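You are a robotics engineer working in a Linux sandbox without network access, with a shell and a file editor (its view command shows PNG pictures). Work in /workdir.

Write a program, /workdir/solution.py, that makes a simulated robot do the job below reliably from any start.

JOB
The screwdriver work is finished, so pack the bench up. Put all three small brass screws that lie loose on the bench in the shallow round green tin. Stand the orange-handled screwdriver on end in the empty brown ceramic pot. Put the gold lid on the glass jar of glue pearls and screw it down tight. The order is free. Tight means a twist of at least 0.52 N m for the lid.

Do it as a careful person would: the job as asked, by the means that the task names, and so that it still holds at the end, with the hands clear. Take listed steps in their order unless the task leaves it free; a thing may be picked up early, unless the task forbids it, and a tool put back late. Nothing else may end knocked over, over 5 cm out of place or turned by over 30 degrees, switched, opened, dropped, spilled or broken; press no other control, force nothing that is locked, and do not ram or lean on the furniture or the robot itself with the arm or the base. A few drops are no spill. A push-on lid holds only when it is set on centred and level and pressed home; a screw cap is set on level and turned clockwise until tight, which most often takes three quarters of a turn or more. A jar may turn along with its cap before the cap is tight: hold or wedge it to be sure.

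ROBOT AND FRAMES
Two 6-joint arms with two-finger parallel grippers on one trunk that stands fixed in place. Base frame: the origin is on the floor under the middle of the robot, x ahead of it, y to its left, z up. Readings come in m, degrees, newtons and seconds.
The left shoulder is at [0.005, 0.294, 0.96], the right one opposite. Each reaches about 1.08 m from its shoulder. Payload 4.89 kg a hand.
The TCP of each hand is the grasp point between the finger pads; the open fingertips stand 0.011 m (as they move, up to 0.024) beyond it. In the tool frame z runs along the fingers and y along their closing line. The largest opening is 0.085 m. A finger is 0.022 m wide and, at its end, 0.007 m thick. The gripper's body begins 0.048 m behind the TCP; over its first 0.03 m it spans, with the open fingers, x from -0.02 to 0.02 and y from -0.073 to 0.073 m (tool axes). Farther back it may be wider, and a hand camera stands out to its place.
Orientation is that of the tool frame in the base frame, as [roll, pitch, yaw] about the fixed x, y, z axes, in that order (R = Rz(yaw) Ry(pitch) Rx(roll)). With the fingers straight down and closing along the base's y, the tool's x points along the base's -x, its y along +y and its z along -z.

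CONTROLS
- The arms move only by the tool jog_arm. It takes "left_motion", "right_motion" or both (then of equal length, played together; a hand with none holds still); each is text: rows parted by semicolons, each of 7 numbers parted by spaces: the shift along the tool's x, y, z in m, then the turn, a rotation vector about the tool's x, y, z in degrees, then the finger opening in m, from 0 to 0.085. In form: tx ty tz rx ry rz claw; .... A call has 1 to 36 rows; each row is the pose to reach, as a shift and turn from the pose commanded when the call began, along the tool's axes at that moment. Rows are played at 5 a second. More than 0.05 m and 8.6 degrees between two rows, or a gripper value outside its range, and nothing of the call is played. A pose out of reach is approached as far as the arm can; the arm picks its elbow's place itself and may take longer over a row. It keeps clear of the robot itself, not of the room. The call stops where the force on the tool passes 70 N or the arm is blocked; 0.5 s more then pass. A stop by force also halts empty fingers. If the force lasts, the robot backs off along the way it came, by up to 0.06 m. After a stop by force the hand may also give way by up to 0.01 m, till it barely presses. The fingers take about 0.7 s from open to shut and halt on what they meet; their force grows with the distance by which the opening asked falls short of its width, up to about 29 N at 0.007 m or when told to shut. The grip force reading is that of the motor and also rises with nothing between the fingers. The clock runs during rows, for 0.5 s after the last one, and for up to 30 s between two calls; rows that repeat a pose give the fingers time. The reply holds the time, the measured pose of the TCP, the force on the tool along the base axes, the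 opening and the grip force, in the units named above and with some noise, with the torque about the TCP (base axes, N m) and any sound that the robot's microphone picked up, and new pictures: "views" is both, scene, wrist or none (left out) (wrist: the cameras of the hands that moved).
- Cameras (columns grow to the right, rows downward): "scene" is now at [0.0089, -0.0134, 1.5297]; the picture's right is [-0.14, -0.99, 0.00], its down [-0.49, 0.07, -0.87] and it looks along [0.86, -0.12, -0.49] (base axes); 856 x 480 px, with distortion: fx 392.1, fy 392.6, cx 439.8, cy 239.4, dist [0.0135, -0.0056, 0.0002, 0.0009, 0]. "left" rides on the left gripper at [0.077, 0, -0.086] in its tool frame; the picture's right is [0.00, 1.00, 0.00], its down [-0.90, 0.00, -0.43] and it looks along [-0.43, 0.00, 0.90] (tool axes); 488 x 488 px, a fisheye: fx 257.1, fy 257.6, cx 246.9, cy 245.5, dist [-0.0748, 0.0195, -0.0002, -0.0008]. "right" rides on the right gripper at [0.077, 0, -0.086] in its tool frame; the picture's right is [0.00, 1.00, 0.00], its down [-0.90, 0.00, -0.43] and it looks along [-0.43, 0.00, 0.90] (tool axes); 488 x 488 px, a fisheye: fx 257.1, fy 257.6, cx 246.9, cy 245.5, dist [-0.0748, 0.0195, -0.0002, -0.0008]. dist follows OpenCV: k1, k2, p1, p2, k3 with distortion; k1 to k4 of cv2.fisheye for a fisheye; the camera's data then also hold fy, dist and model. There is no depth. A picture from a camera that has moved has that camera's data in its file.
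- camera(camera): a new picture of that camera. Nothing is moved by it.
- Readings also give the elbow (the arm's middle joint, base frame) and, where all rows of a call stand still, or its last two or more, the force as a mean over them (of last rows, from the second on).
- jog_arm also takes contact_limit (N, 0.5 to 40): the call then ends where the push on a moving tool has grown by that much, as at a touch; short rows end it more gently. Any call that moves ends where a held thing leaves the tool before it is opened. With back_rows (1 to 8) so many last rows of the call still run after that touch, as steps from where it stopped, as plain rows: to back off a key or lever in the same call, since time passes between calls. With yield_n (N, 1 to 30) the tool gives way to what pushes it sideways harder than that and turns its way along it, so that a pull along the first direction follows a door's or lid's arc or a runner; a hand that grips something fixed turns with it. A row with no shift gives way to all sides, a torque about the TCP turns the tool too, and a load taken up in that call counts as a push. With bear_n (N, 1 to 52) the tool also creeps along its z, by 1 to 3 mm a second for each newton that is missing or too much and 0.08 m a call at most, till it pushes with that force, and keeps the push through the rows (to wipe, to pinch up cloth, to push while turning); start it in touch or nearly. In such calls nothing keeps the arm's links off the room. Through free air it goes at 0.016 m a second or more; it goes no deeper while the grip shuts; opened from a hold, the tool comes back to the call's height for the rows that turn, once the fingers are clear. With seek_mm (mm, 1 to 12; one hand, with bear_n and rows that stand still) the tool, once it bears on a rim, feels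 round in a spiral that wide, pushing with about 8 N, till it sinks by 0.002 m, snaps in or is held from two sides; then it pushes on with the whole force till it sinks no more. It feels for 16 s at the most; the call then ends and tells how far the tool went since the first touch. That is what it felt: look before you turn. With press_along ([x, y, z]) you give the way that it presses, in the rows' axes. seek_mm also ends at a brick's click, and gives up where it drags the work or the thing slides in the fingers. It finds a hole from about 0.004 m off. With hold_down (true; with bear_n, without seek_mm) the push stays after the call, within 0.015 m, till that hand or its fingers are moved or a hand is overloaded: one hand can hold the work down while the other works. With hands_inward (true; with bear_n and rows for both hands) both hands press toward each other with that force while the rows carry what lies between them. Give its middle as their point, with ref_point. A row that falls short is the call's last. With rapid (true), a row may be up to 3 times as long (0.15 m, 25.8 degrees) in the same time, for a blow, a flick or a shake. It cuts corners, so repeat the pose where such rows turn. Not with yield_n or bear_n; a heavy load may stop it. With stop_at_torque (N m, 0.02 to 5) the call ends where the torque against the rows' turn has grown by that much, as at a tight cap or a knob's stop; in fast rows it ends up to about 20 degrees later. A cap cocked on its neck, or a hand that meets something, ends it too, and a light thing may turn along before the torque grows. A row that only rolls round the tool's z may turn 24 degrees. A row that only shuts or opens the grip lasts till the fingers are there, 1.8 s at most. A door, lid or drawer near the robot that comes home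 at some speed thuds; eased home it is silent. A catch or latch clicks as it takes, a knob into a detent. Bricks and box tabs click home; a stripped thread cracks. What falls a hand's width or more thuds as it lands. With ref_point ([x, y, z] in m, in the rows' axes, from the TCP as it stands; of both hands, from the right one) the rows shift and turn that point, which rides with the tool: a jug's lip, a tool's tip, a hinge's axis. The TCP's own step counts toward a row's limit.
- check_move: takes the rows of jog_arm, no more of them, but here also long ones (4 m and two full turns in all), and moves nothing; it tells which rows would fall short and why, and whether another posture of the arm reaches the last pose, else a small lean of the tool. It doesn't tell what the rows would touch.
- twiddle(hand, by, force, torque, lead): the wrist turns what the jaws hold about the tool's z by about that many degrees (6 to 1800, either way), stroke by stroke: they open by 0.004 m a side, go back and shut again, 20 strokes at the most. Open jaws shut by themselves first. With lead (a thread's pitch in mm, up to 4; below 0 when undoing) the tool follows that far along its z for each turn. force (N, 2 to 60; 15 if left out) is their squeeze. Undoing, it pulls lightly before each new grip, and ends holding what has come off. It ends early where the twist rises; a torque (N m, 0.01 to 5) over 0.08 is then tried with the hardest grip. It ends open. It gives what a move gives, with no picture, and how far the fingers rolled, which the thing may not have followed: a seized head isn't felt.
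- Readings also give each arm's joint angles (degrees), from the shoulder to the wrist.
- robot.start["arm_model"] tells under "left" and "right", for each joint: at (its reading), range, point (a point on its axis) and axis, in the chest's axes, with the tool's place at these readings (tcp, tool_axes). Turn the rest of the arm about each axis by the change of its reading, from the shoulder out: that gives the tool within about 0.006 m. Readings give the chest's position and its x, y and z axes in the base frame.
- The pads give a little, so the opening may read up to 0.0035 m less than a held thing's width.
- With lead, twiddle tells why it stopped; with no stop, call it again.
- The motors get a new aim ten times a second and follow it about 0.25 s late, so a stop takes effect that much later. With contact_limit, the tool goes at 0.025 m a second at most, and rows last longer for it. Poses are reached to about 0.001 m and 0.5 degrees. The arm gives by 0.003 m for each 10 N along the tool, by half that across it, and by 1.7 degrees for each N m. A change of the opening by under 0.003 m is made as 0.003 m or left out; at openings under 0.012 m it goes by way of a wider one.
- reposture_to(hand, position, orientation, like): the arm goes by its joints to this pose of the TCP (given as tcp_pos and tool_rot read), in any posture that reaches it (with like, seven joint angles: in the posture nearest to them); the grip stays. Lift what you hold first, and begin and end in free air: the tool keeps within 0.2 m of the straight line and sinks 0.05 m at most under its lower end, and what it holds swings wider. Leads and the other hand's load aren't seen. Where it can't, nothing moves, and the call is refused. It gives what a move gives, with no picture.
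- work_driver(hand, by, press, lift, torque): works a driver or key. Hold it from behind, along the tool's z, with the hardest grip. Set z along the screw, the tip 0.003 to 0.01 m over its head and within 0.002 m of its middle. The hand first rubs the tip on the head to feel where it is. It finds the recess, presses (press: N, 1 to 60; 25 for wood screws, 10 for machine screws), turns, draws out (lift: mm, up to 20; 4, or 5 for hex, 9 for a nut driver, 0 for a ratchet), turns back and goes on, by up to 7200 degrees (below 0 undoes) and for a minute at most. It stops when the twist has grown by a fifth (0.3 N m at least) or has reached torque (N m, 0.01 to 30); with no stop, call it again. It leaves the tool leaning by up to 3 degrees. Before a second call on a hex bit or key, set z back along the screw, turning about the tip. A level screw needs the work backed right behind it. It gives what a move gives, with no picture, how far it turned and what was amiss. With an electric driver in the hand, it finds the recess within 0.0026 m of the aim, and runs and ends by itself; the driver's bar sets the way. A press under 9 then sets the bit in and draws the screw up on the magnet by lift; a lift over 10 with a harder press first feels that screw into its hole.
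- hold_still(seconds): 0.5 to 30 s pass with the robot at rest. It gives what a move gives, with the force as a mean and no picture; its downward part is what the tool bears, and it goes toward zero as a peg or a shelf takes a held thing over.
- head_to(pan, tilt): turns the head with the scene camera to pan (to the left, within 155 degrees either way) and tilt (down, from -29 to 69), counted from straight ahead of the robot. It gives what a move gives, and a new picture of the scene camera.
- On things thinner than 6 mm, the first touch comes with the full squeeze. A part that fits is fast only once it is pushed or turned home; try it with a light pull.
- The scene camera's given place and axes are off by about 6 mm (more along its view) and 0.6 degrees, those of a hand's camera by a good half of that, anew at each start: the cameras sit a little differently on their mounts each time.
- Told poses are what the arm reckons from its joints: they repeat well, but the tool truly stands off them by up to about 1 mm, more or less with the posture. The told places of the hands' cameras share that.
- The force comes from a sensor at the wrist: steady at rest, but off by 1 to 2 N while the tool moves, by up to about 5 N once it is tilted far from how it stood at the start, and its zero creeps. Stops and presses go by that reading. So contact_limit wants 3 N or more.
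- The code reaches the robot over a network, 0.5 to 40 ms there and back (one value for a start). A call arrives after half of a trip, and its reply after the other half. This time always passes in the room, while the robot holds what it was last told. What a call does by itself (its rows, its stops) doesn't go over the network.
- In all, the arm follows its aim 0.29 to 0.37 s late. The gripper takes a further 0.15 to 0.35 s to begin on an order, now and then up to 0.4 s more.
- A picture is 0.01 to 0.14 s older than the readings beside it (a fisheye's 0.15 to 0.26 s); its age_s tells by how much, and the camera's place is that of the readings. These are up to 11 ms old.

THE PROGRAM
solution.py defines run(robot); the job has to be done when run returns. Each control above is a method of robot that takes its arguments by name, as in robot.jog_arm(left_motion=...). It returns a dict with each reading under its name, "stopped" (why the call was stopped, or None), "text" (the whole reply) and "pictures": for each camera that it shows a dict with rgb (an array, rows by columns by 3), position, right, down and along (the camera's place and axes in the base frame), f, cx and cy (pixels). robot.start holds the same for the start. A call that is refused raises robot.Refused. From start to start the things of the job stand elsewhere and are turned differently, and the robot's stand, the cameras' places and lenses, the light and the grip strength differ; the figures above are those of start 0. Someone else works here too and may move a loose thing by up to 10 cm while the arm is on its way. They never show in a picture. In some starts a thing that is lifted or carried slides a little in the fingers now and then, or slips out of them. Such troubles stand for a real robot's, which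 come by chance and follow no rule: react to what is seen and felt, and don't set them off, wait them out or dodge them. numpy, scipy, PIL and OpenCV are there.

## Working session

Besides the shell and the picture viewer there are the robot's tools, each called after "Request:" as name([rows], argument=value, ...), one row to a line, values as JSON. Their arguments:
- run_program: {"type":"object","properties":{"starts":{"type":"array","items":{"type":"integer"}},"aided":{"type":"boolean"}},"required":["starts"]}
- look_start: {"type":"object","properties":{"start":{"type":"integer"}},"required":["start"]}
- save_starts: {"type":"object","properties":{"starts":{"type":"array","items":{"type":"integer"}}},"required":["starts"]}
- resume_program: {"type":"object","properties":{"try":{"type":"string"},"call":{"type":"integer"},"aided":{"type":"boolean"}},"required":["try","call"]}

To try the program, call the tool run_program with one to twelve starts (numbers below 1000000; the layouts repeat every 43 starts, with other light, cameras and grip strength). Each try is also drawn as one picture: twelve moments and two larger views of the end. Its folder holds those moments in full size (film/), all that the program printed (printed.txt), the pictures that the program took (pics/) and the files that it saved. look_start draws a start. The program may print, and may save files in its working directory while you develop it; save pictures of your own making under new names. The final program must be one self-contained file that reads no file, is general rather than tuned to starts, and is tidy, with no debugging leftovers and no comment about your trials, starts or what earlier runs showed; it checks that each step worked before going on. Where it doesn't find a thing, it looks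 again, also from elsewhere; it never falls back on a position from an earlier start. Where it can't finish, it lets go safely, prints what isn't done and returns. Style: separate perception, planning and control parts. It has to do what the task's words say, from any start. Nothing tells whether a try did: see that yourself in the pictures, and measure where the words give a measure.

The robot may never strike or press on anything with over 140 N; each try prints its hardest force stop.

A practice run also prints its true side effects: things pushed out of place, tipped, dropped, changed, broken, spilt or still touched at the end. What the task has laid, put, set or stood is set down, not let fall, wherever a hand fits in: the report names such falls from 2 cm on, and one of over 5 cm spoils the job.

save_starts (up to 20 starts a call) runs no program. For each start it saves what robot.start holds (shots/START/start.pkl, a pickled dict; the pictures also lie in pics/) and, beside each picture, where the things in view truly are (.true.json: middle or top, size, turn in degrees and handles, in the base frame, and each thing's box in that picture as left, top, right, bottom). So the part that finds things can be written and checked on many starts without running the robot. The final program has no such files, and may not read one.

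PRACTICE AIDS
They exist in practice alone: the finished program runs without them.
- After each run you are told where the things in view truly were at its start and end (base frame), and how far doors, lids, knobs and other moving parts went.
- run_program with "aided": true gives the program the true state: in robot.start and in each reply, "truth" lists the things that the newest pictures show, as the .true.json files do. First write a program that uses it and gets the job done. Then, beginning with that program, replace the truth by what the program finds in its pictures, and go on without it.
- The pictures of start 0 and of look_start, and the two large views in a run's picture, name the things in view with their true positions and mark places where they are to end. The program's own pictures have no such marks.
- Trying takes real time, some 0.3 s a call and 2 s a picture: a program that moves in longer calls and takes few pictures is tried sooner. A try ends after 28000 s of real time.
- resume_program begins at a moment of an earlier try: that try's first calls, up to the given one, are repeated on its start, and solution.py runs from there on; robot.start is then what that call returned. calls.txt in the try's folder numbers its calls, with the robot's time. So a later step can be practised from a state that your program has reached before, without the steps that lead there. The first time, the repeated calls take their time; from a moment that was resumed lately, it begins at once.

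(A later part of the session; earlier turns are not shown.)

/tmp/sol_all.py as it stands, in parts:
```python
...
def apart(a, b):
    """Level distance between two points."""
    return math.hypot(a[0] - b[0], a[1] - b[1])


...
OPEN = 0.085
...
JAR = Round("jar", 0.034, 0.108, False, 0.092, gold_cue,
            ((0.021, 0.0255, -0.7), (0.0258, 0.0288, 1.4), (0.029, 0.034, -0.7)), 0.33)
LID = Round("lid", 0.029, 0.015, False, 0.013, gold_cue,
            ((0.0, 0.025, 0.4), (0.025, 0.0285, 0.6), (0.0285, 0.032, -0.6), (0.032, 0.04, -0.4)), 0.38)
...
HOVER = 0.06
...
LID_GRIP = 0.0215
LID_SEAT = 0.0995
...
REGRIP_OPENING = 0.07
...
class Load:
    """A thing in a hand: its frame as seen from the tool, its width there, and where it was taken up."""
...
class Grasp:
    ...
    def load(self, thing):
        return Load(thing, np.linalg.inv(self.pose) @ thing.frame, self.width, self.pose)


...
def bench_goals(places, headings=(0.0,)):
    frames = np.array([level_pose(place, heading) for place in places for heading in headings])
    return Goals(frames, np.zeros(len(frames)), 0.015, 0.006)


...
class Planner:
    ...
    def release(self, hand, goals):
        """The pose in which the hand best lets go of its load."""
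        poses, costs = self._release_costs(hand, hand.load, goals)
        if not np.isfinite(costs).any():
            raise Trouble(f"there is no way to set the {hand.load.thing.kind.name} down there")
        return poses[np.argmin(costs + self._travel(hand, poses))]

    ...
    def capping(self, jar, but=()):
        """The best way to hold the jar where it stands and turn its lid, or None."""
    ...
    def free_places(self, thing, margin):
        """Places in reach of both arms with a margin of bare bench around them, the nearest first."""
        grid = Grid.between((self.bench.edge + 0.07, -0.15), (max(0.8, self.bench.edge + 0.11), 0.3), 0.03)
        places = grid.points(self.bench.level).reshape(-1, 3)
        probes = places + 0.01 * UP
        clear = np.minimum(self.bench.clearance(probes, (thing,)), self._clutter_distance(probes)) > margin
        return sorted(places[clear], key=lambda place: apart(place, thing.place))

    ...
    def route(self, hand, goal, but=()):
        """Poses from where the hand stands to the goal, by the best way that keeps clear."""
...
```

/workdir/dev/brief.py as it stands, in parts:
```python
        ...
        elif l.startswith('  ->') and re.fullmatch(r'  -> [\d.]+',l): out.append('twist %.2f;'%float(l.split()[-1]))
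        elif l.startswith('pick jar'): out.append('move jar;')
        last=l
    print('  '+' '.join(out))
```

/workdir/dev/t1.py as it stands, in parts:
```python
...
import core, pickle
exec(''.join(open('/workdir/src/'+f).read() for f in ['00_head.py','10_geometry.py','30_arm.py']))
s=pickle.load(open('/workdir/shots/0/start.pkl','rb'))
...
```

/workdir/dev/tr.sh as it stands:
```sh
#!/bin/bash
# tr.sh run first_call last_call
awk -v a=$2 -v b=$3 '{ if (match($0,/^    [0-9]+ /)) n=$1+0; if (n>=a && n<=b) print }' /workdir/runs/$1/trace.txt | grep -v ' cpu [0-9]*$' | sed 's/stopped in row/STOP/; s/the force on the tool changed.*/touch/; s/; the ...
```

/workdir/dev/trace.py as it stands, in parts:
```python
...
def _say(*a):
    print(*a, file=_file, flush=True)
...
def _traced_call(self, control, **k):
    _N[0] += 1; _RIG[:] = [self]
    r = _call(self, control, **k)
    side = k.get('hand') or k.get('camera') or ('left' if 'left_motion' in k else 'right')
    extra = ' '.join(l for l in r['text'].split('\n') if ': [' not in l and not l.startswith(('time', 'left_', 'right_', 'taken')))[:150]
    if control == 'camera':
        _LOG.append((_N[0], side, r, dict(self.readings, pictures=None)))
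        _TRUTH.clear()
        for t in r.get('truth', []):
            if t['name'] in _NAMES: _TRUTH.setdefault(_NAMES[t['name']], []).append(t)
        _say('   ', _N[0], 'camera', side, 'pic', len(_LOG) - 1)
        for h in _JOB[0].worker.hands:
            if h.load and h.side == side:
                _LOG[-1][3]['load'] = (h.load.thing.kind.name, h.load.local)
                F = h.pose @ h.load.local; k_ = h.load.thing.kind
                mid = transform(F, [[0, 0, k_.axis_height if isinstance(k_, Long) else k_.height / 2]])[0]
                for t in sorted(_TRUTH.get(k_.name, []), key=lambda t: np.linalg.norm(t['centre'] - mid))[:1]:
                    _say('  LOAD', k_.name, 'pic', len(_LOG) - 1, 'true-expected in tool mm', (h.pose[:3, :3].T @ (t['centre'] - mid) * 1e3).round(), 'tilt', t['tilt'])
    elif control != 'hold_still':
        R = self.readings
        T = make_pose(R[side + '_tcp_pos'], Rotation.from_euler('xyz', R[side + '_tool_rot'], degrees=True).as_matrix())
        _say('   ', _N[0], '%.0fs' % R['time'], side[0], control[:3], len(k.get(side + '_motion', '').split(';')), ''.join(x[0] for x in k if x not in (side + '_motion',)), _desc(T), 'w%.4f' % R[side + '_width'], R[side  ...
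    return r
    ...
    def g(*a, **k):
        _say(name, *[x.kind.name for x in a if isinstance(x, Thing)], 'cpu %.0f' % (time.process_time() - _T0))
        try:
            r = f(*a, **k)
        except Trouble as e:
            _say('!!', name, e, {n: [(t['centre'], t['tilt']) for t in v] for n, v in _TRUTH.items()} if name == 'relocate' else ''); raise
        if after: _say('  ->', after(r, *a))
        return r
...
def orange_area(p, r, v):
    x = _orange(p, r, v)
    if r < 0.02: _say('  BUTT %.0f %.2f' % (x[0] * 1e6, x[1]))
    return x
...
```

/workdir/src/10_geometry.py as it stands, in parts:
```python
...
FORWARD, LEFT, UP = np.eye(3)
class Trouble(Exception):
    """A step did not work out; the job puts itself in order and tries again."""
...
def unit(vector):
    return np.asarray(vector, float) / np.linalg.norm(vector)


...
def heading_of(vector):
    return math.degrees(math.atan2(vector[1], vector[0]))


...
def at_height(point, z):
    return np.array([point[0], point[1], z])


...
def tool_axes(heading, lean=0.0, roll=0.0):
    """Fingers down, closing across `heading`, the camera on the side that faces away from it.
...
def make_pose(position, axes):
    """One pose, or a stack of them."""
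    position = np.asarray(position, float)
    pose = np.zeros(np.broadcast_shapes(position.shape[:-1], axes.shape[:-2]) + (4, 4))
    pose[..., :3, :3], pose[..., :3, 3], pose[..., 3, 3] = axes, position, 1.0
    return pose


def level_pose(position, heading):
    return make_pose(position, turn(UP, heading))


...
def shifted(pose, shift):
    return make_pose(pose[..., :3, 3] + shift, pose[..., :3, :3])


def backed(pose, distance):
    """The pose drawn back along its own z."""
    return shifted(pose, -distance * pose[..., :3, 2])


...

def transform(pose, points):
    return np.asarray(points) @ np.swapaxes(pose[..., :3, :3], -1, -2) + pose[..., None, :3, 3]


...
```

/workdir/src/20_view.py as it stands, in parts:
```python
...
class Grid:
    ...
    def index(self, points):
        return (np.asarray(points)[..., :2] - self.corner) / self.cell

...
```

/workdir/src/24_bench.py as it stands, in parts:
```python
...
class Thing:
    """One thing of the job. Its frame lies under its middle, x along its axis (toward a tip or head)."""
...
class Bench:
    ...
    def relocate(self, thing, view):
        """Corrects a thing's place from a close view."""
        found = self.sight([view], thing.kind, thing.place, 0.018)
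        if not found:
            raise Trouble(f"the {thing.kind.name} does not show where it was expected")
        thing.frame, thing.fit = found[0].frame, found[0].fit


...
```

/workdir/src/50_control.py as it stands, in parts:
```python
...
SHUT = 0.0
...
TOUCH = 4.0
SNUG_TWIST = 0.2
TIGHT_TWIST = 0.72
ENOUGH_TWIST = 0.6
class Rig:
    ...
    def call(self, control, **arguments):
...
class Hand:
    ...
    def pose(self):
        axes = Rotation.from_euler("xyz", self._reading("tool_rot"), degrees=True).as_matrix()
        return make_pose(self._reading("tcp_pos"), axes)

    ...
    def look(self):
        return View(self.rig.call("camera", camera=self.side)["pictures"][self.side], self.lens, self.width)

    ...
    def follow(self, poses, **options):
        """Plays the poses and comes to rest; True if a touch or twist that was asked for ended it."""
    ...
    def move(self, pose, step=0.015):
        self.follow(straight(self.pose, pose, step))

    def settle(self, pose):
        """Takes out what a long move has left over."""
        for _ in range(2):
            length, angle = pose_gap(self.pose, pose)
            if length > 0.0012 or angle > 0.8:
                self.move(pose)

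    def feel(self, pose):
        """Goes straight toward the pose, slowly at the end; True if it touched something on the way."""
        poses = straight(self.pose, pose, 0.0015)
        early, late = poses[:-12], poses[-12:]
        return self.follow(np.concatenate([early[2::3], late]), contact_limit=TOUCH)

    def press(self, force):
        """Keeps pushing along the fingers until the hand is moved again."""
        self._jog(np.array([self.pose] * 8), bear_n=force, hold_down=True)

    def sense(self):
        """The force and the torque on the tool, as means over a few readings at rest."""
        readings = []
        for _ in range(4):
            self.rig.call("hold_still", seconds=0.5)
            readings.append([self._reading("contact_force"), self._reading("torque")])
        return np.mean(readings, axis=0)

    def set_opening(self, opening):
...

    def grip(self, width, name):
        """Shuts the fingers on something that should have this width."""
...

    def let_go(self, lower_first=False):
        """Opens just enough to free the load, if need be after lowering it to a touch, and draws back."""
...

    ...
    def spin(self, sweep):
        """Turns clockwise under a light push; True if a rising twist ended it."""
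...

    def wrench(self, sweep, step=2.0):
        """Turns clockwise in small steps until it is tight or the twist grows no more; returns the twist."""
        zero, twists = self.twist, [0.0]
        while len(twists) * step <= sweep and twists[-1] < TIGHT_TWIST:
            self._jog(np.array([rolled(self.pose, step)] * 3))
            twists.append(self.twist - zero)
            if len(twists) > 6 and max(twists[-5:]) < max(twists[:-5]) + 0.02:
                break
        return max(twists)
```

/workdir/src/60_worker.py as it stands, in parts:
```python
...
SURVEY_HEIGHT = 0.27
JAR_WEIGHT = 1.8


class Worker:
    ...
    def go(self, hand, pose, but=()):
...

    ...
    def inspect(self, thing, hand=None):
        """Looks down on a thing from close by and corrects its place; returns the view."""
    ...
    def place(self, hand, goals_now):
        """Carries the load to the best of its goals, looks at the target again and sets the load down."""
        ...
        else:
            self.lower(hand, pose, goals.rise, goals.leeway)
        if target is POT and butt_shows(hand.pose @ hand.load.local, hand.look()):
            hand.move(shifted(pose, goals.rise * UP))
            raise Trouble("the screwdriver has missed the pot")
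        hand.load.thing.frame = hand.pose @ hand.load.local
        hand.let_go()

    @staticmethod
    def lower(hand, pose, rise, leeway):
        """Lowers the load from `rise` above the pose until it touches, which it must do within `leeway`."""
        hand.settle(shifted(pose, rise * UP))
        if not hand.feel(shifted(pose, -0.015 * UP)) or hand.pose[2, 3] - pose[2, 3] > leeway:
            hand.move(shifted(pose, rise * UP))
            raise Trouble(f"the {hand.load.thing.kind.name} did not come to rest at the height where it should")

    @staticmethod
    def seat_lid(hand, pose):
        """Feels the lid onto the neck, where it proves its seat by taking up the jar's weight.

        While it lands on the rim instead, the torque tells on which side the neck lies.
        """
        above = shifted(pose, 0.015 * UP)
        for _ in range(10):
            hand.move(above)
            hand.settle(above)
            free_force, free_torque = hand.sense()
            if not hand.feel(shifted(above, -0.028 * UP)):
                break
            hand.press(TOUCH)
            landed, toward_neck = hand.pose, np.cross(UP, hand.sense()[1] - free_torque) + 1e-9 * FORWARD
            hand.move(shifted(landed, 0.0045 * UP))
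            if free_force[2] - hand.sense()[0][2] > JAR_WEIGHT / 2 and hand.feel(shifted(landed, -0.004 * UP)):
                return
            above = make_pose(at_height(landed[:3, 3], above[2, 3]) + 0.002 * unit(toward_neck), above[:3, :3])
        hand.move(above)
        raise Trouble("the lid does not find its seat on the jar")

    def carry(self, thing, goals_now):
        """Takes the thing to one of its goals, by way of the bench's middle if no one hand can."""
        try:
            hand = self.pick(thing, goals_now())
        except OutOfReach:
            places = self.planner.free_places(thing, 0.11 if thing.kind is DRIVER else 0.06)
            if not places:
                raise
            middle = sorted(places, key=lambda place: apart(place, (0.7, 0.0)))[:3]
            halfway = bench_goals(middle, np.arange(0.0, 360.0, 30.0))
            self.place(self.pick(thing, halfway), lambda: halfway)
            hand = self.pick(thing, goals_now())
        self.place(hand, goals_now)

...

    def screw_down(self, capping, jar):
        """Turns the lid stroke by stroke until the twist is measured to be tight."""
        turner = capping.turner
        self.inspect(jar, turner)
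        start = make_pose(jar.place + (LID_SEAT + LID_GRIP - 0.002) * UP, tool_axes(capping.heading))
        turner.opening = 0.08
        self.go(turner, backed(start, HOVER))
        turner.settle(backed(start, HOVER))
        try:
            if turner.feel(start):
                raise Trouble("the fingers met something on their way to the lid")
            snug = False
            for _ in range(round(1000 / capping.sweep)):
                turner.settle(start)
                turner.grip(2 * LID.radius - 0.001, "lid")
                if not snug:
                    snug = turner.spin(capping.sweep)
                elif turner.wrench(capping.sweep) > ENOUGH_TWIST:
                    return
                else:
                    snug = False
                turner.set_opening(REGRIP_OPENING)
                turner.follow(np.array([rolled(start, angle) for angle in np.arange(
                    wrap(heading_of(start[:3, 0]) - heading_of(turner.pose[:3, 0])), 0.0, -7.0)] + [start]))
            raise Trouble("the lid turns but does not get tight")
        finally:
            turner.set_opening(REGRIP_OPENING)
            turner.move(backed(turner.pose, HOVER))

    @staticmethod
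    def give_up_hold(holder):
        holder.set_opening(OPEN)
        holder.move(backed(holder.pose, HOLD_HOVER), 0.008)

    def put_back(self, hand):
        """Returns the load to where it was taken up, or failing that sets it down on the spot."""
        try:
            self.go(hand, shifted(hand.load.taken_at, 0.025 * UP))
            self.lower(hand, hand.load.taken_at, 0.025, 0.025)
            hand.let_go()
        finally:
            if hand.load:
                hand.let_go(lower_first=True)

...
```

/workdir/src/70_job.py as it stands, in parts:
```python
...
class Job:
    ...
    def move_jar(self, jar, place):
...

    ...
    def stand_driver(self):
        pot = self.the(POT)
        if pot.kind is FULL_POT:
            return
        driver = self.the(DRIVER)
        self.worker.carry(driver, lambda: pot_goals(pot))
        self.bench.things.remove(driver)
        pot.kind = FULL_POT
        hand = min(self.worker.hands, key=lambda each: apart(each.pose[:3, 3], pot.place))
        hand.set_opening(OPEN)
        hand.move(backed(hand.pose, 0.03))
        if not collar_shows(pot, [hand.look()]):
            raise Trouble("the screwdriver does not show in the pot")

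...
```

```bash
cd /workdir && dev/tr.sh 021_start1 20 60 150 | grep -v "^  -> left\|camera" | head -40; echo ...; awk '/^place/{n++} n==2' runs/021_start1/trace.txt | grep -v ' cpu [0-9]*$' | sed 's/stopped in row.*/STOP/' | cut -c1-130 | head -64
```

```text
    21 55s r jog 23  (0.4192 -0.6179 0.3198 h0 l0 r0) w0.0851 [0.2, 0.5, -0.1] Tz 0.0 
  -> level 0.9353 edge 0.622
     tin (0.6856 -0.3083 h0) fit 0.79 err (1 -0) z0.010 yaw-87 tilt0
     pot (0.8235 -0.1415 h0) fit 0.94 err (0 0) z0.042 yaw+25 tilt0
     jar (0.8271 0.1543 h0) fit 0.74 err (-1 1) z0.054 yaw-88 tilt0
     lid (0.7692 0.2514 h0) fit 0.74 err (-1 1) z0.007 yaw+90 tilt0
     screwdriver (0.7120 0.0715 h-71) fit 0.53 err (-1 2) z0.015 yaw-0 tilt0
     screw (0.8345 -0.2730 h-131) fit 0.71 err (-1 -1) z0.005 yaw+1 tilt0
     screw (0.8385 0.0405 h-14) fit 0.61 err (0 3) z0.005 yaw+4 tilt0
     screw (0.8030 -0.3980 h1) fit 0.47 err (3 1) z0.005 yaw+4 tilt0
     screw (0.8470 0.0120 h167) fit 0.34 err (9 -26) z0.005 yaw-174 tilt0
     screw (0.9155 -0.5990 h97) fit 0.33 err (115 -200) z0.005 yaw+99 tilt0
  -> right (0.8246 0.1500 0.0512 h-120 l-80 r0) t280/90 cost 0.2
    22 90s l jog 21  (0.7689 0.2503 0.0835 h-40 l0 r0) w0.0804 [0.6, -0.7, 0.1] Tz 0.01 
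  -> lid (0.7706 0.2505 h0) fit 0.77 err (1 1) z0.007 yaw+90 tilt0
    24 93s l jog 4  (0.7709 0.2513 0.0816 h-40 l0 r0) w0.0804 [0.9, 0.0, 0.8] Tz 0.01 
    25 98s l jog 22 c (0.7701 0.2506 0.0216 h-40 l0 r0) w0.0804 [0.0, 0.0, 0.9] Tz 0.01 
    26 100s l jog 3  (0.7700 0.2507 0.0216 h-40 l0 r0) w0.0568 [-0.3, 0.1, 1.1] Tz 0.01 
    27 102s l jog 5  (0.7699 0.2506 0.0501 h-40 l0 r0) w0.0568 [0.8, 0.0, 0.0] Tz 0.01 
    28 108s l jog 23  (0.8456 0.1473 0.1427 h-20 l0 r0) w0.0568 [-0.5, 0.5, 0.4] Tz 0.01 
  LOAD lid pic 10 true-expected in tool mm [ 0. -0. -0.] tilt 0
  -> jar (0.8283 0.1541 h0) fit 0.55 err (0 1) z0.054 yaw-88 tilt0
    30 110s l jog 4  (0.8274 0.1542 0.1439 h-19 l0 r0) w0.0568 [1.1, 0.4, 0.0] Tz 0.01 
    31 111s l jog 2  (0.8275 0.1543 0.1359 h-20 l0 r0) w0.0568 [0.6, -0.7, 0.3] Tz 0.01 
  -> [[0.35, -0.65, 0.2], [0.09, 0.06, 0.0]]
    36 117s l jog 15 c (0.8278 0.1539 0.1210 h-20 l0 r0) w0.0568 [0.8, 0.0, 1.6] Tz -0.01 STOP 8 (left hand): touch
    37 119s l jog 8 bh (0.8277 0.1540 0.1210 h-20 l0 r0) w0.0568 [0.8, -0.5, 3.2] Tz 0.0 
  -> [[0.98, -0.55, 3.25], [0.04, 0.06, -0.0]]
    42 124s l jog 2  (0.8278 0.1539 0.1234 h-20 l0 r0) w0.0568 [0.3, 0.0, -2.2] Tz -0.01 
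  -> [[0.38, -0.15, -2.1], [0.03, 0.06, -0.01]]
    47 130s l jog 6 c (0.8280 0.1536 0.1210 h-20 l0 r0) w0.0568 [-0.5, 0.6, 0.3] Tz 0.01 STOP 6 (left hand): touch
  LOAD lid pic 11 true-expected in tool mm [ 0. -1.  0.] tilt 0
    49 132s l jog 3  (0.8280 0.1536 0.1210 h-20 l0 r0) w0.0728 [-0.1, 1.0, 0.0] Tz 0.0 
    50 134s l jog 9  (0.8279 0.1545 0.1811 h-20 l0 r0) w0.0728 [-0.1, -0.8, -0.5] Tz 0.01 
  -> right (0.8259 0.1498 0.0512 h-120 l-80 r0) t100/90 cost 0.2
    52 140s l jog 22  (0.4165 0.6162 0.3194 h0 l0 r0) w0.0728 [1.1, 0.3, 0.5] Tz 0.0 
    53 144s r rep 1 hpol (0.5399 -0.4526 0.3525 h159 l-80 r-1) w0.0851 [2.2, -0.6, -1.3] Tz -0.06 
    54 149s r jog 23  (0.7817 0.0734 0.0658 h-119 l-80 r1) w0.0851 [1.3, -1.2, -3.1] Tz 0.29 
    55 157s l jog 22  (0.7896 0.0876 0.1783 h-120 l0 r0) w0.0851 [0.1, -0.2, 1.0] Tz 0.0 
  -> jar (0.8275 0.1538 h0) fit 0.82 err (-0 1) z0.054 yaw-88 tilt0
...
    111 327s l jog 15  (0.7997 0.1988 0.1437 h120 l0 r0) w0.0577 [-0.2, 0.4, 0.1] Tz 0.02 
    112 camera left pic 19
  LOAD lid pic 19 true-expected in tool mm [ 2. -0. -0.] tilt 0
  -> jar (0.8257 0.1553 h0) fit 0.91 err (-0 1) z0.054 yaw-89 tilt0
    113 329s l jog 8  (0.8258 0.1549 0.1441 h100 l0 r0) w0.0577 [-0.6, 1.1, 0.1] Tz 0.0 
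    114 330s l jog 2  (0.8257 0.1572 0.1374 h100 l-3 r0) w0.0577 [0.4, -0.2, -0.1] Tz 0.02 
  -> [[0.45, -0.22, 0.0], [0.04, 0.07, 0.0]]
    119 336s l jog 15 c (0.8257 0.1572 0.1231 h100 l-3 r0) w0.0577 [0.0, 0.8, 1.2] Tz 0.02 STOP
    120 339s l jog 8 bh (0.8257 0.1571 0.1230 h100 l-3 r0) w0.0577 [0.1, 1.6, 4.3] Tz 0.02 
  -> [[0.5, 1.55, 4.35], [-0.02, 0.04, 0.01]]
    125 344s l jog 2  (0.8254 0.1570 0.1259 h100 l-3 r0) w0.0577 [0.1, 0.9, -0.8] Tz -0.01 
  -> [[0.0, 0.92, -0.78], [-0.13, 0.01, -0.0]]
    130 349s l jog 2  (0.8269 0.1550 0.1371 h100 l-3 r0) w0.0577 [-0.2, 0.6, -0.3] Tz 0.02 
  -> [[-0.12, 0.4, -0.45], [-0.07, -0.0, 0.01]]
    135 354s l jog 15 c (0.8270 0.1551 0.1317 h100 l-3 r0) w0.0577 [0.4, 0.0, 0.1] Tz 0.01 STOP
    136 357s l jog 8 bh (0.8268 0.1554 0.1317 h100 l-4 r0) w0.0577 [0.7, 0.9, 4.2] Tz 0.01 
  -> [[0.62, 0.98, 4.1], [0.0, 0.12, 0.0]]
    141 362s l jog 2  (0.8268 0.1554 0.1347 h100 l-4 r0) w0.0577 [0.3, 0.5, -0.4] Tz 0.01 
  -> [[0.32, 0.58, -0.1], [-0.08, 0.06, 0.0]]
    146 367s l jog 2  (0.8257 0.1565 0.1364 h100 l-3 r0) w0.0577 [0.8, 0.1, -1.0] Tz -0.01 
  -> [[0.95, 0.15, -0.77], [-0.03, 0.13, -0.01]]
    151 373s l jog 15 c (0.8249 0.1565 0.1230 h100 l-3 r0) w0.0577 [1.3, 1.2, 1.0] Tz 0.01 STOP
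    152 375s l jog 8 bh (0.8251 0.1565 0.1229 h100 l-3 r0) w0.0577 [0.7, 0.4, 3.2] Tz 0.01 
  -> [[0.75, 0.62, 3.15], [-0.03, 0.14, 0.0]]
    157 381s l jog 2  (0.8251 0.1565 0.1256 h100 l-3 r0) w0.0577 [1.2, 0.6, -0.4] Tz 0.0 
  -> [[1.23, 0.62, -0.42], [-0.08, 0.19, -0.01]]
    162 386s l jog 2  (0.8221 0.1561 0.1382 h100 l-4 r0) w0.0577 [0.7, 0.6, -0.4] Tz 0.0 
    163 387s l jog 2  (0.8237 0.1562 0.1359 h100 l-3 r0) w0.0577 [0.4, 1.0, 0.2] Tz 0.01 
    164 388s l jog 2  (0.8234 0.1563 0.1370 h100 l-3 r0) w0.0577 [0.9, 0.8, -0.4] Tz 0.0 
  -> [[0.57, 0.72, -0.48], [-0.12, 0.1, 0.0]]
    169 393s l jog 15 c (0.8233 0.1566 0.1311 h100 l-3 r0) w0.0577 [0.5, 0.5, 1.8] Tz 0.02 STOP
    170 396s l jog 8 bh (0.8234 0.1569 0.1308 h100 l-3 r0) w0.0577 [0.8, 0.2, 4.5] Tz 0.01 
  -> [[0.52, 0.68, 3.5], [-0.04, 0.02, 0.0]]
    175 401s l jog 2  (0.8230 0.1568 0.1328 h100 l-3 r0) w0.0577 [0.5, 0.9, -0.3] Tz 0.01 
  -> [[0.5, 0.98, -0.25], [-0.14, 0.08, 0.01]]
    180 406s l jog 2  (0.8250 0.1580 0.1373 h100 l-3 r0) w0.0577 [0.1, 0.5, -0.2] Tz -0.01 
  -> [[0.32, 0.68, -0.15], [-0.11, 0.05, -0.0]]
    185 412s l jog 15 c (0.8252 0.1580 0.1227 h100 l-4 r0) w0.0577 [0.5, 0.6, 0.9] Tz 0.0 STOP
    186 414s l jog 8 bh (0.8251 0.1581 0.1226 h100 l-4 r0) w0.0577 [0.7, 0.7, 3.8] Tz 0.0 
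  -> [[0.5, 0.62, 3.5], [-0.09, 0.06, 0.0]]
    191 420s l jog 2  (0.8247 0.1582 0.1245 h100 l-4 r0) w0.0577 [0.3, 0.5, 0.3] Tz 0.01 
  -> [[0.23, 0.73, 0.18], [-0.11, 0.04, 0.0]]
    196 425s l jog 2  (0.8241 0.1600 0.1374 h100 l-3 r0) w0.0577 [0.1, -0.3, -0.1] Tz 0.0 
  -> [[0.35, -0.05, -0.4], [0.0, 0.06, 0.0]]
    201 430s l jog 15 c (0.8239 0.1601 0.1296 h100 l-3 r0) w0.0577 [-0.1, 1.0, 1.4] Tz 0.02 STOP
    202 432s l jog 8 bh (0.8243 0.1601 0.1293 h100 l-4 r0) w0.0577 [-0.3, 1.2, 4.6] Tz 0.02 
  -> [[0.12, 1.2, 4.22], [-0.24, -0.05, 0.0]]
    207 438s l jog 2  (0.8242 0.1600 0.1318 h100 l-3 r0) w0.0577 [0.2, 0.4, -0.7] Tz 0.0 
  -> [[0.25, 0.48, -0.85], [-0.08, 0.03, -0.0]]
    212 443s l jog 2  (0.8246 0.1578 0.1368 h100 l-3 r0) w0.0577 [0.5, 0.8, -0.1] Tz 0.0 
  -> [[0.15, 0.82, -0.15], [-0.12, 0.03, -0.0]]
    217 449s l jog 15 c (0.8246 0.1579 0.1229 h100 l-3 r0) w0.0577 [0.3, 0.1, 1.3] Tz 0.03 STOP
    218 451s l jog 8 bh (0.8245 0.1581 0.1228 h100 l-3 r0) w0.0577 [0.6, 0.2, 3.1] Tz 0.01 
  -> [[0.0, 0.22, 3.65], [-0.02, 0.03, 0.02]]
    223 456s l jog 2  (0.8245 0.1584 0.1254 h100 l-3 r0) w0.0577 [-0.4, 0.6, 0.0] Tz 0.01 
  -> [[-0.4, 0.77, -0.12], [-0.11, -0.05, 0.01]]
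    228 462s l jog 2  (0.8246 0.1602 0.1369 h100 l-3 r0) w0.0577 [0.7, 0.5, 0.0] Tz 0.0 
  -> [[0.5, 0.78, -0.02], [-0.1, 0.09, 0.0]]
    233 467s l jog 15 c (0.8244 0.1601 0.1291 h100 l-3 r0) w0.0577 [0.5, 0.4, 0.4] Tz 0.0 STOP
    234 469s l jog 8 bh (0.8249 0.1598 0.1290 h100 l-4 r0) w0.0577 [0.6, 1.4, 3.9] Tz 0.01 
  -> [[0.68, 0.92, 3.88], [-0.22, 0.16, 0.02]]
    239 475s l jog 2  (0.8248 0.1596 0.1317 h100 l-4 r0) w0.0577 [-0.1, 0.4, -1.0] Tz 0.01 
  -> [[-0.27, 0.65, -0.8], [-0.11, -0.03, 0.01]]
    244 480s l jog 2  (0.8240 0.1584 0.1368 h100 l-4 r0) w0.0577 [0.3, 0.9, 0.0] Tz 0.0 
```

```bash
cd /workdir && python3 - <<'E'
def sub(f,a,b,n=1):
    s=open('src/'+f).read(); assert s.count(a)>=1,(f,a); open('src/'+f,'w').write(s.replace(a,b,n))
def between(f,a,b,new):
    s=open('src/'+f).read(); i=s.index(a); j=s.index(b,i); open('src/'+f,'w').write(s[:i]+new+s[j:])

between('60_worker.py','        above = shifted(pose, 0.015 * UP)','    def carry(','''        above = shifted(pose, 0.015 * UP)
        hand.move(above)
        hand.settle(above)
        free_force, free_torque = hand.sense()
        for _ in range(10):
            if not hand.feel(shifted(above, -0.028 * UP)):
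                break
            hand.press(TOUCH)
            landed, toward_neck = hand.pose, np.cross(UP, hand.sense()[1] - free_torque) + 1e-9 * FORWARD
            hand.move(shifted(landed, 0.0045 * UP))
            if free_force[2] - hand.sense()[0][2] > 0.6 * JAR_WEIGHT and hand.feel(shifted(landed, -0.004 * UP)):
                return
            above = make_pose(at_height(landed[:3, 3], above[2, 3]) + 0.002 * unit(toward_neck), above[:3, :3])
            hand.move(above)
            hand.settle(above)
            free_torque = hand.sense()[1]
        hand.move(above)
        raise Trouble("the lid does not find its seat on the jar")

''')
sub('60_worker.py','JAR_WEIGHT = 1.8\n','JAR_WEIGHT = 2.1\nLEAST_TURN, MOST_TURN = 150.0, 450.0\n')
between('60_worker.py','    def screw_down(self','    @staticmethod\n    def give_up_hold','''    def screw_down(self, capping, jar):
        """Runs the lid down stroke by stroke, then tightens it until the twist is measured to be enough."""
        turner = capping.turner
        self.inspect(jar, turner)
        start = make_pose(jar.place + (LID_SEAT + LID_GRIP - 0.002) * UP, tool_axes(capping.heading))
        turner.opening = 0.08
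        self.go(turner, backed(start, HOVER))
        turner.settle(backed(start, HOVER))
        try:
            if turner.feel(start):
                raise Trouble("the fingers met something on their way to the lid")
            turned, snug = 0.0, False
            while not snug and turned < MOST_TURN:
                self._regrip(turner, start)
                snug = turner.spin(capping.sweep)
                turned += roll_between(start, turner.pose)
            if not LEAST_TURN < turned < MOST_TURN:
                self._take_lid_off(turner, jar)
                raise Trouble("the lid does not run in its thread")
            for _ in range(2):
                self._regrip(turner, start)
                if turner.wrench(capping.sweep) > ENOUGH_TWIST:
                    return
            raise Trouble("the lid does not get tight")
        finally:
            if not turner.load:
                turner.set_opening(REGRIP_OPENING)
                turner.move(backed(turner.pose, HOVER))

    @staticmethod
    def _regrip(turner, start):
        if turner.opening == SHUT:
            turner.set_opening(REGRIP_OPENING)
            turner.move(start)
        turner.settle(start)
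        turner.grip(2 * LID.radius - 0.001, "lid")

    def _take_lid_off(self, turner, jar):
        """Undoes the lid and lifts it, to be put back on a bare spot of the bench."""
        lid = Thing(LID, level_pose(jar.place + LID_SEAT * UP, 0.0))
        places = self.planner.free_places(lid, 0.07)[:6]
        if places and turner.unscrew(MOST_TURN + 180.0):
            turner.load = Load(lid, np.linalg.inv(turner.pose) @ level_pose(
                turner.pose[:3, 3] - LID_GRIP * UP, 0.0), turner.width, turner.pose)
            turner.move(backed(turner.pose, 0.02))
            spot = self.planner.release(turner, bench_goals(places, np.arange(0.0, 360.0, 30.0)))
            turner.load = replace(turner.load, taken_at=spot)

''')
sub('60_worker.py','''            self.go(hand, shifted(hand.load.taken_at, 0.025 * UP))
            self.lower(hand, hand.load.taken_at, 0.025, 0.025)
            hand.let_go()''','''            way = self.planner.route(hand, shifted(hand.load.taken_at, 0.025 * UP))
            if not hand.follow(way, contact_limit=3 * TOUCH):
                self.lower(hand, hand.load.taken_at, 0.025, 0.025)
                hand.let_go()''')
sub('50_control.py','''    def wrench(self''','''    def unscrew(self, most):
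        """Undoes the cap in the fingers; True if it has come off and is held."""
        reply = self.rig.call("twiddle", hand=self.side, by=-most, force=40, torque=1.2, lead=-THREAD_PITCH)
        return "come off" in (reply["stopped"] or "")

    def wrench(self''')
sub('50_control.py','SNUG_TWIST = 0.2\n','THREAD_PITCH = 3.5\nSNUG_TWIST = 0.2\n')
sub('10_geometry.py','''def transform(pose''','''def roll_between(a, b):
    """How far pose `b` is rolled from pose `a`."""
    return heading_of(a[:3, :3].T @ b[:3, 0])


def transform(pose''')
# close looks must fit better than far ones; a grasp from which the thing does not show is not tried again at once
sub('24_bench.py','''        if not found:
            raise Trouble(f"the {thing.kind.name} does not show''','''        if not found or found[0].fit < 0.33:
            raise Trouble(f"the {thing.kind.name} does not show''')
E
grep -n "jar_home" src/70_job.py; sed -n '/def _hover_over/,/def place/p' src/60_worker.py
```

```text
18:        self.jar_home = None
48:            if self.jar_home is None and apart(jar.place, place) > 0.015:
49:                self.jar_home = jar.place.copy()
67:        if self.jar_home is not None:
68:            self.move_jar(jar, self.jar_home)
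    def _hover_over(self, thing, goals):
        """Brings a hand over the thing, going by what its own camera sees; returns it and its grasp."""
        looked = None
        for _ in range(4):
            plan = self.planner.transfer(thing, goals)
            if not plan:
                raise OutOfReach(f"no hand can take the {thing.kind.name} where it belongs")
            hand, grasp = plan
            hover = backed(grasp.pose, HOVER)
            length, angle = pose_gap(hand.pose, hover)
            ready = hand is looked and length < 0.015 and angle < 15.0
            self.park(but=hand)
            hand.opening = float(grasp.opening)
            self.go(hand, hover)
            if ready:
                return hand, grasp
            self.bench.relocate(thing, hand.look())
            looked = hand
        raise Trouble(f"the {thing.kind.name} shows in another place at each look")

    def pick(self, thing, goals):
        """Takes the thing up in a grasp that suits the goals; returns the hand."""
        hand, grasp = self._hover_over(thing, goals)
        on_bench = thing.kind is SCREW
        try:
            hand.feel(backed(grasp.pose, -0.004 * on_bench))
            if (grasp.pose[:3, 3] - hand.pose[:3, 3]) @ grasp.pose[:3, 2] > 0.0035:
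                raise Trouble(f"the fingers met something on their way to the {thing.kind.name}")
            if on_bench:
                rise_of_lower_finger = (grasp.opening - grasp.width) / 2 * abs(grasp.pose[2, 1])
                hand.move(shifted(hand.pose, -rise_of_lower_finger * UP))
            else:
                hand.settle(grasp.pose)
            hand.grip(grasp.width, thing.kind.name)
        except Trouble:
            self.planner.failed_grasps.append(grasp.pose)
            hand.set_opening(float(grasp.opening))
            hand.move(backed(hand.pose, HOVER))
            raise
        gripped = shifted(hand.pose, grasp.pose[:3, 1] * ((grasp.pose - hand.pose)[:3, 3] @ grasp.pose[:3, 1]))
        hand.load = Load(thing, np.linalg.inv(gripped) @ thing.frame, hand.width, hand.pose)
        self.lifted[thing.kind.name] += 1
        hand.move(backed(hand.pose, 0.015 if thing.kind.name == JAR.name else 0.028), 0.008)
        return hand

    def place(self, hand, goals_now):
```

```bash
cd /workdir && python3 - <<'E'
def sub(f,a,b,n=1):
    s=open('src/'+f).read(); assert s.count(a)>=1,(f,a); open('src/'+f,'w').write(s.replace(a,b,n))
def between(f,a,b,new):
    s=open('src/'+f).read(); i=s.index(a); j=s.index(b,i); open('src/'+f,'w').write(s[:i]+new+s[j:])
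sub('60_worker.py','''            self.bench.relocate(thing, hand.look())
            looked = hand
''','''            try:
                self.bench.relocate(thing, hand.look())
            except Trouble:
                self.planner.failed_grasps.append(grasp.pose)
                raise
            looked = hand
''')
sub('70_job.py','''            if self.jar_home is None and apart(jar.place, place) > 0.015:
                self.jar_home = jar.place.copy()
''','''            if not self.worker.lifted[JAR.name]:
                self.jar_home = jar.place.copy()
''')
sub('70_job.py','''        if self.jar_home is not None:
            self.move_jar(jar, self.jar_home)
''','''        self.move_jar(jar, self.jar_home)
''')
sub('70_job.py','''        hand.set_opening(OPEN)
        hand.move(backed(hand.pose, 0.03))
''','')
sub('../dev/trace.py',"    if r < 0.02: _say('  BUTT %.0f %.2f' % (x[0] * 1e6, x[1]))","    _say('  ORANGE %s %.0f %.2f' % ('butt' if r < 0.02 else 'collar', x[0] * 1e6, x[1]))")
sub('../dev/trace.py',"R[side + '_contact_force'], 'Tz'","R[side + '_contact_force'], 'g%.0f' % R[side + '_grip_force'], 'Tz'")
sub('../dev/brief.py',"        elif l.startswith('pick jar')","""        elif l.startswith('  ORANGE'): out.append('%s%s;'%(l.split()[1][0],l.split()[2]))
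        elif ' bh (' in l: out.append('seat%s;'%l.split()[8][2:])
        elif l.startswith('pick jar')""")
sub('../dev/brief.py',"    print('  '+' '.join(out))","    g=[int(x) for x in re.findall(r' g(\\d+) Tz',open(d+'/trace.txt').read())]\n    print('  '+' '.join(out),'grip',max(g,default=0))")
E
./build.sh dev
```

```text
1880 solution.py
```

Request:
run_program(starts=[3,5,12,28,6,9], aided=true)

```text
start 3: the program ran to its end; ended at 939 s after 312 calls; force stops 0; side effects: none; picture: runs/022_start3/film.png
truly, at the start (base frame, m): green tin middle [0.888, -0.298, 0.945], turned 132.0 degrees; cross screwdriver middle [0.734, 0.18, 0.95], turned -101.0 degrees; brush jar middle [0.869, 0.008, 0.977], turned 108.0 degrees; jar of glue pearls middle [0.923, 0.308, 0.989], turned -163.0 degrees
truly, at the end (base frame, m): spare capstan middle [0.891, -0.28, 0.944], turned -99.0 degrees; green tin middle [0.887, -0.298, 0.945], turned 132.0 degrees; spare capstan middle [0.873, -0.295, 0.944], turned -20.0 degrees; spare capstan middle [0.885, -0.321, 0.944], turned 81.0 degrees; cross screwdriver middle [0.866, 0.027, 1.04], turned 99.0 degrees; brush jar middle [0.869, 0.008, 0.977], turned 108.0 degrees; jar of glue pearls middle [0.925, 0.31, 0.989], turned -165.0 degrees
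truly, parts that move: glue pot switch turns from -14 (shut) to 14 (open) degrees: -14 at the start, -14 to -14 on the way, -14 at the end; kitchen scale tare button slides from 0 (shut) to 2 (open) mm: -0 at the start, -0 to -0 on the way, -0 at the end; jacket thermometer needle turns from 0 (shut) to 270 (open) degrees: 0 at the start, 0 to 0 on the way, 0 at the end; white piano key one turns from 0 (shut) to 2 (open) degrees: -0 at the start, -0 to -0 on the way, -0 at the end
Trouble: no hand can take the jar where it belongs.
Trouble: no hand can take the jar where it belongs.
Trouble: no hand can take the jar where it belongs.
Trouble: no hand can take the jar where it belongs.
calls 312 time 938.6 cpu 266

start 5: the program ran to its end; ended at 1248 s after 397 calls; force stops 0; side effects: none; picture: runs/022_start5/film.png
truly, at the start (base frame, m): spare capstan middle [0.66, -0.267, 0.94], turned 178.0 degrees; green tin middle [0.771, -0.483, 0.945], turned 100.0 degrees; cross screwdriver middle [0.674, 0.063, 0.95], turned 68.0 degrees; brush jar middle [0.825, -0.094, 0.977], turned 23.0 degrees; jar of glue pearls middle [0.802, 0.029, 0.989], turned 53.0 degrees
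truly, at the end (base frame, m): green tin middle [0.771, -0.483, 0.945], turned 100.0 degrees; cross screwdriver middle [0.805, -0.106, 1.036], turned -151.0 degrees; brush jar middle [0.826, -0.094, 0.977], turned 24.0 degrees; jar of glue pearls middle [0.802, 0.028, 0.989], turned 50.0 degrees
truly, parts that move: glue pot switch turns from -14 (shut) to 14 (open) degrees: -14 at the start, -14 to -14 on the way, -14 at the end; kitchen scale tare button slides from 0 (shut) to 2 (open) mm: -0 at the start, -0 to -0 on the way, -0 at the end; jacket thermometer needle turns from 0 (shut) to 270 (open) degrees: 0 at the start, 0 to 0 on the way, 0 at the end; liner thermometer needle turns from 0 (shut) to 270 (open) degrees: 0 at the start, 0 to 0 on the way, 0 at the end
Trouble: the fingers shut to 0.0000 m, which is not the screw.
Trouble: the screw does not show where it was expected.
Trouble: the fingers shut to 0.0000 m, which is not the screw.
Trouble: the screw does not show where it was expected.
Trouble: the screw does not show where it was expected.
Trouble: the screw does not show where it was expected.
Trouble: no hand can take the screw where it belongs.
Trouble: the screw does not show where it was expected.
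Not done: the screws are not all in the tin.
calls 397 time 1247.7 cpu 376

start 12: the program ran to its end; ended at 458 s after 175 calls; force stops 0; side effects: none; picture: runs/022_start12/film.png
truly, at the start (base frame, m): green tin middle [0.742, -0.395, 0.945], turned -61.0 degrees; cross screwdriver middle [0.608, 0.093, 0.95], turned 78.0 degrees; brush jar middle [0.731, 0.057, 0.977], turned -12.0 degrees; jar of glue pearls middle [0.714, 0.149, 0.989], turned -83.0 degrees
truly, at the end (base frame, m): green tin middle [0.737, -0.395, 0.945], turned -61.0 degrees; cross screwdriver middle [0.725, 0.054, 1.04], turned -163.0 degrees; brush jar middle [0.73, 0.057, 0.977], turned -11.0 degrees; jar of glue pearls middle [0.713, 0.151, 0.989], turned -83.0 degrees; polishing rag middle [0.712, 0.745, 0.938], its own corners [[0.601, 0.832, 0.938], [0.628, 0.635, 0.941], [0.823, 0.661, 0.939], [0.8, 0.854, 0.938]], 100% lying open
truly, parts that move: glue pot switch turns from -14 (shut) to 14 (open) degrees: -14 at the start, -14 to -14 on the way, -14 at the end; kitchen scale tare button slides from 0 (shut) to 2 (open) mm: -0 at the start, -0 to -0 on the way, -0 at the end; jacket thermometer needle turns from 0 (shut) to 270 (open) degrees: 0 at the start, 0 to 0 on the way, 0 at the end
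calls 175 time 458.2 cpu 71

start 28: the program ran to its end; ended at 1211 s after 408 calls; force stops 0; side effects: none; picture: runs/022_start28/film.png
truly, at the start (base frame, m): green tin middle [0.698, -0.319, 0.945], turned 150.0 degrees; spare capstan middle [0.804, -0.144, 0.94], turned -119.0 degrees; spare capstan middle [0.834, 0.066, 0.94], turned -75.0 degrees; cross screwdriver middle [0.653, 0.192, 0.95], turned -85.0 degrees; brush jar middle [0.656, -0.136, 0.977], turned -94.0 degrees; jar of glue pearls middle [0.691, -0.005, 0.989], turned 108.0 degrees
truly, at the end (base frame, m): spare capstan middle [1.026, -0.1, 0.94], turned 61.0 degrees; green tin middle [0.694, -0.321, 0.945], turned 150.0 degrees; spare capstan middle [0.704, -0.336, 0.944], turned 119.0 degrees; spare capstan middle [0.688, -0.304, 0.944], turned -59.0 degrees; cross screwdriver middle [0.632, -0.137, 1.04], turned 175.0 degrees; brush jar middle [0.653, -0.137, 0.977], turned -94.0 degrees; jar of glue pearls middle [0.692, -0.003, 0.989], turned 108.0 degrees
truly, parts that move: kitchen scale tare button slides from 0 (shut) to 2 (open) mm: -0 at the start, -0 to -0 on the way, -0 at the end; glue pot switch turns from -14 (shut) to 14 (open) degrees: -14 at the start, -14 to -14 on the way, -14 at the end; jacket thermometer needle turns from 0 (shut) to 270 (open) degrees: 0 at the start, 0 to 0 on the way, 0 at the end; white piano key one turns from 0 (shut) to 2 (open) degrees: -0 at the start, -0 to -0 on the way, -0 at the end; liner thermometer needle turns from 0 (shut) to 270 (open) degrees: 0 at the start, 0 to 0 on the way, 0 at the end
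Trouble: the fingers met something on their way to the screw.
Trouble: the screw does not show where it was expected.
Trouble: no hand can take the screw where it belongs.
Trouble: the screw does not show where it was expected.
Trouble: the fingers shut to 0.0000 m, which is not the screw.
Trouble: the fingers met something on their way to the screw.
Trouble: no hand can take the screw where it belongs.
Trouble: no hand can take the screw where it belongs.
Not done: the screws are not all in the tin.
calls 408 time 1211.3 cpu 365

start 6: the program ran to its end; ended at 521 s after 179 calls; force stops 0; side effects: none; picture: runs/022_start6/film.png
truly, at the start (base frame, m): spare capstan middle [0.771, -0.266, 0.94], turned -138.0 degrees; green tin middle [0.653, -0.46, 0.945], turned -72.0 degrees; spare capstan middle [0.644, -0.264, 0.94], turned -101.0 degrees; cross screwdriver middle [0.609, 0.131, 0.95], turned 100.0 degrees; brush jar middle [0.771, -0.17, 0.977], turned -13.0 degrees; jar of glue pearls middle [0.677, -0.047, 0.989], turned -65.0 degrees; lid middle [0.72, 0.25, 0.942], turned -90.0 degrees
truly, at the end (base frame, m): spare capstan middle [0.65, -0.472, 0.944], turned 79.0 degrees; green tin middle [0.653, -0.46, 0.945], turned -72.0 degrees; spare capstan middle [0.655, -0.443, 0.944], turned -99.0 degrees; spare capstan middle [0.639, -0.454, 0.949], turned -16.0 degrees; cross screwdriver middle [0.784, -0.179, 1.039], turned -38.0 degrees; brush jar middle [0.771, -0.17, 0.977], turned -13.0 degrees; jar of glue pearls middle [0.676, -0.046, 0.989], turned -66.0 degrees
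truly, parts that move: glue pot switch turns from -14 (shut) to 14 (open) degrees: -14 at the start, -14 to -14 on the way, -14 at the end; kitchen scale tare button slides from 0 (shut) to 2 (open) mm: -0 at the start, -0 to -0 on the way, -0 at the end; white piano key one turns from 0 (shut) to 2 (open) degrees: -0 at the start, -0 to -0 on the way, -0 at the end; white piano key three turns from 0 (shut) to 2 (open) degrees: -0 at the start, -0 to -0 on the way, -0 at the end; white piano key four turns from 0 (shut) to 2 (open) degrees: -0 at the start, -0 to -0 on the way, -0 at the end; black piano key two turns from 0 (shut) to 2 (open) degrees: -0 at the start, -0 to -0 on the way, -0 at the end
Trouble: the screw does not show where it was expected.
calls 179 time 520.9 cpu 93

start 9: the program ran to its end; ended at 499 s after 213 calls; force stops 0; side effects: none; picture: runs/022_start9/film.png
truly, at the start (base frame, m): spare capstan middle [0.767, -0.254, 0.94], turned -113.0 degrees; green tin middle [0.702, -0.348, 0.945], turned -114.0 degrees; spare capstan middle [0.643, -0.259, 0.94], turned 86.0 degrees; spare capstan middle [0.753, -0.059, 0.94], turned 102.0 degrees; cross screwdriver middle [0.71, 0.06, 0.95], turned -90.0 degrees; brush jar middle [0.798, 0.029, 0.977], turned -33.0 degrees; jar of glue pearls middle [0.777, 0.144, 0.989], turned -177.0 degrees
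truly, at the end (base frame, m): spare capstan middle [0.712, -0.335, 0.944], turned -123.0 degrees; green tin middle [0.702, -0.348, 0.945], turned -114.0 degrees; spare capstan middle [0.695, -0.361, 0.944], turned 58.0 degrees; cross screwdriver middle [0.81, 0.03, 1.041], turned 33.0 degrees; brush jar middle [0.797, 0.029, 0.977], turned -33.0 degrees; jar of glue pearls middle [0.776, 0.144, 0.989], turned -178.0 degrees
truly, parts that move: glue pot switch turns from -14 (shut) to 14 (open) degrees: -14 at the start, -14 to -14 on the way, -14 at the end; kitchen scale tare button slides from 0 (shut) to 2 (open) mm: -0 at the start, -0 to -0 on the way, -0 at the end; jacket thermometer needle turns from 0 (shut) to 270 (open) degrees: 0 at the start, 0 to 0 on the way, 0 at the end
calls 213 time 498.9 cpu 74
```

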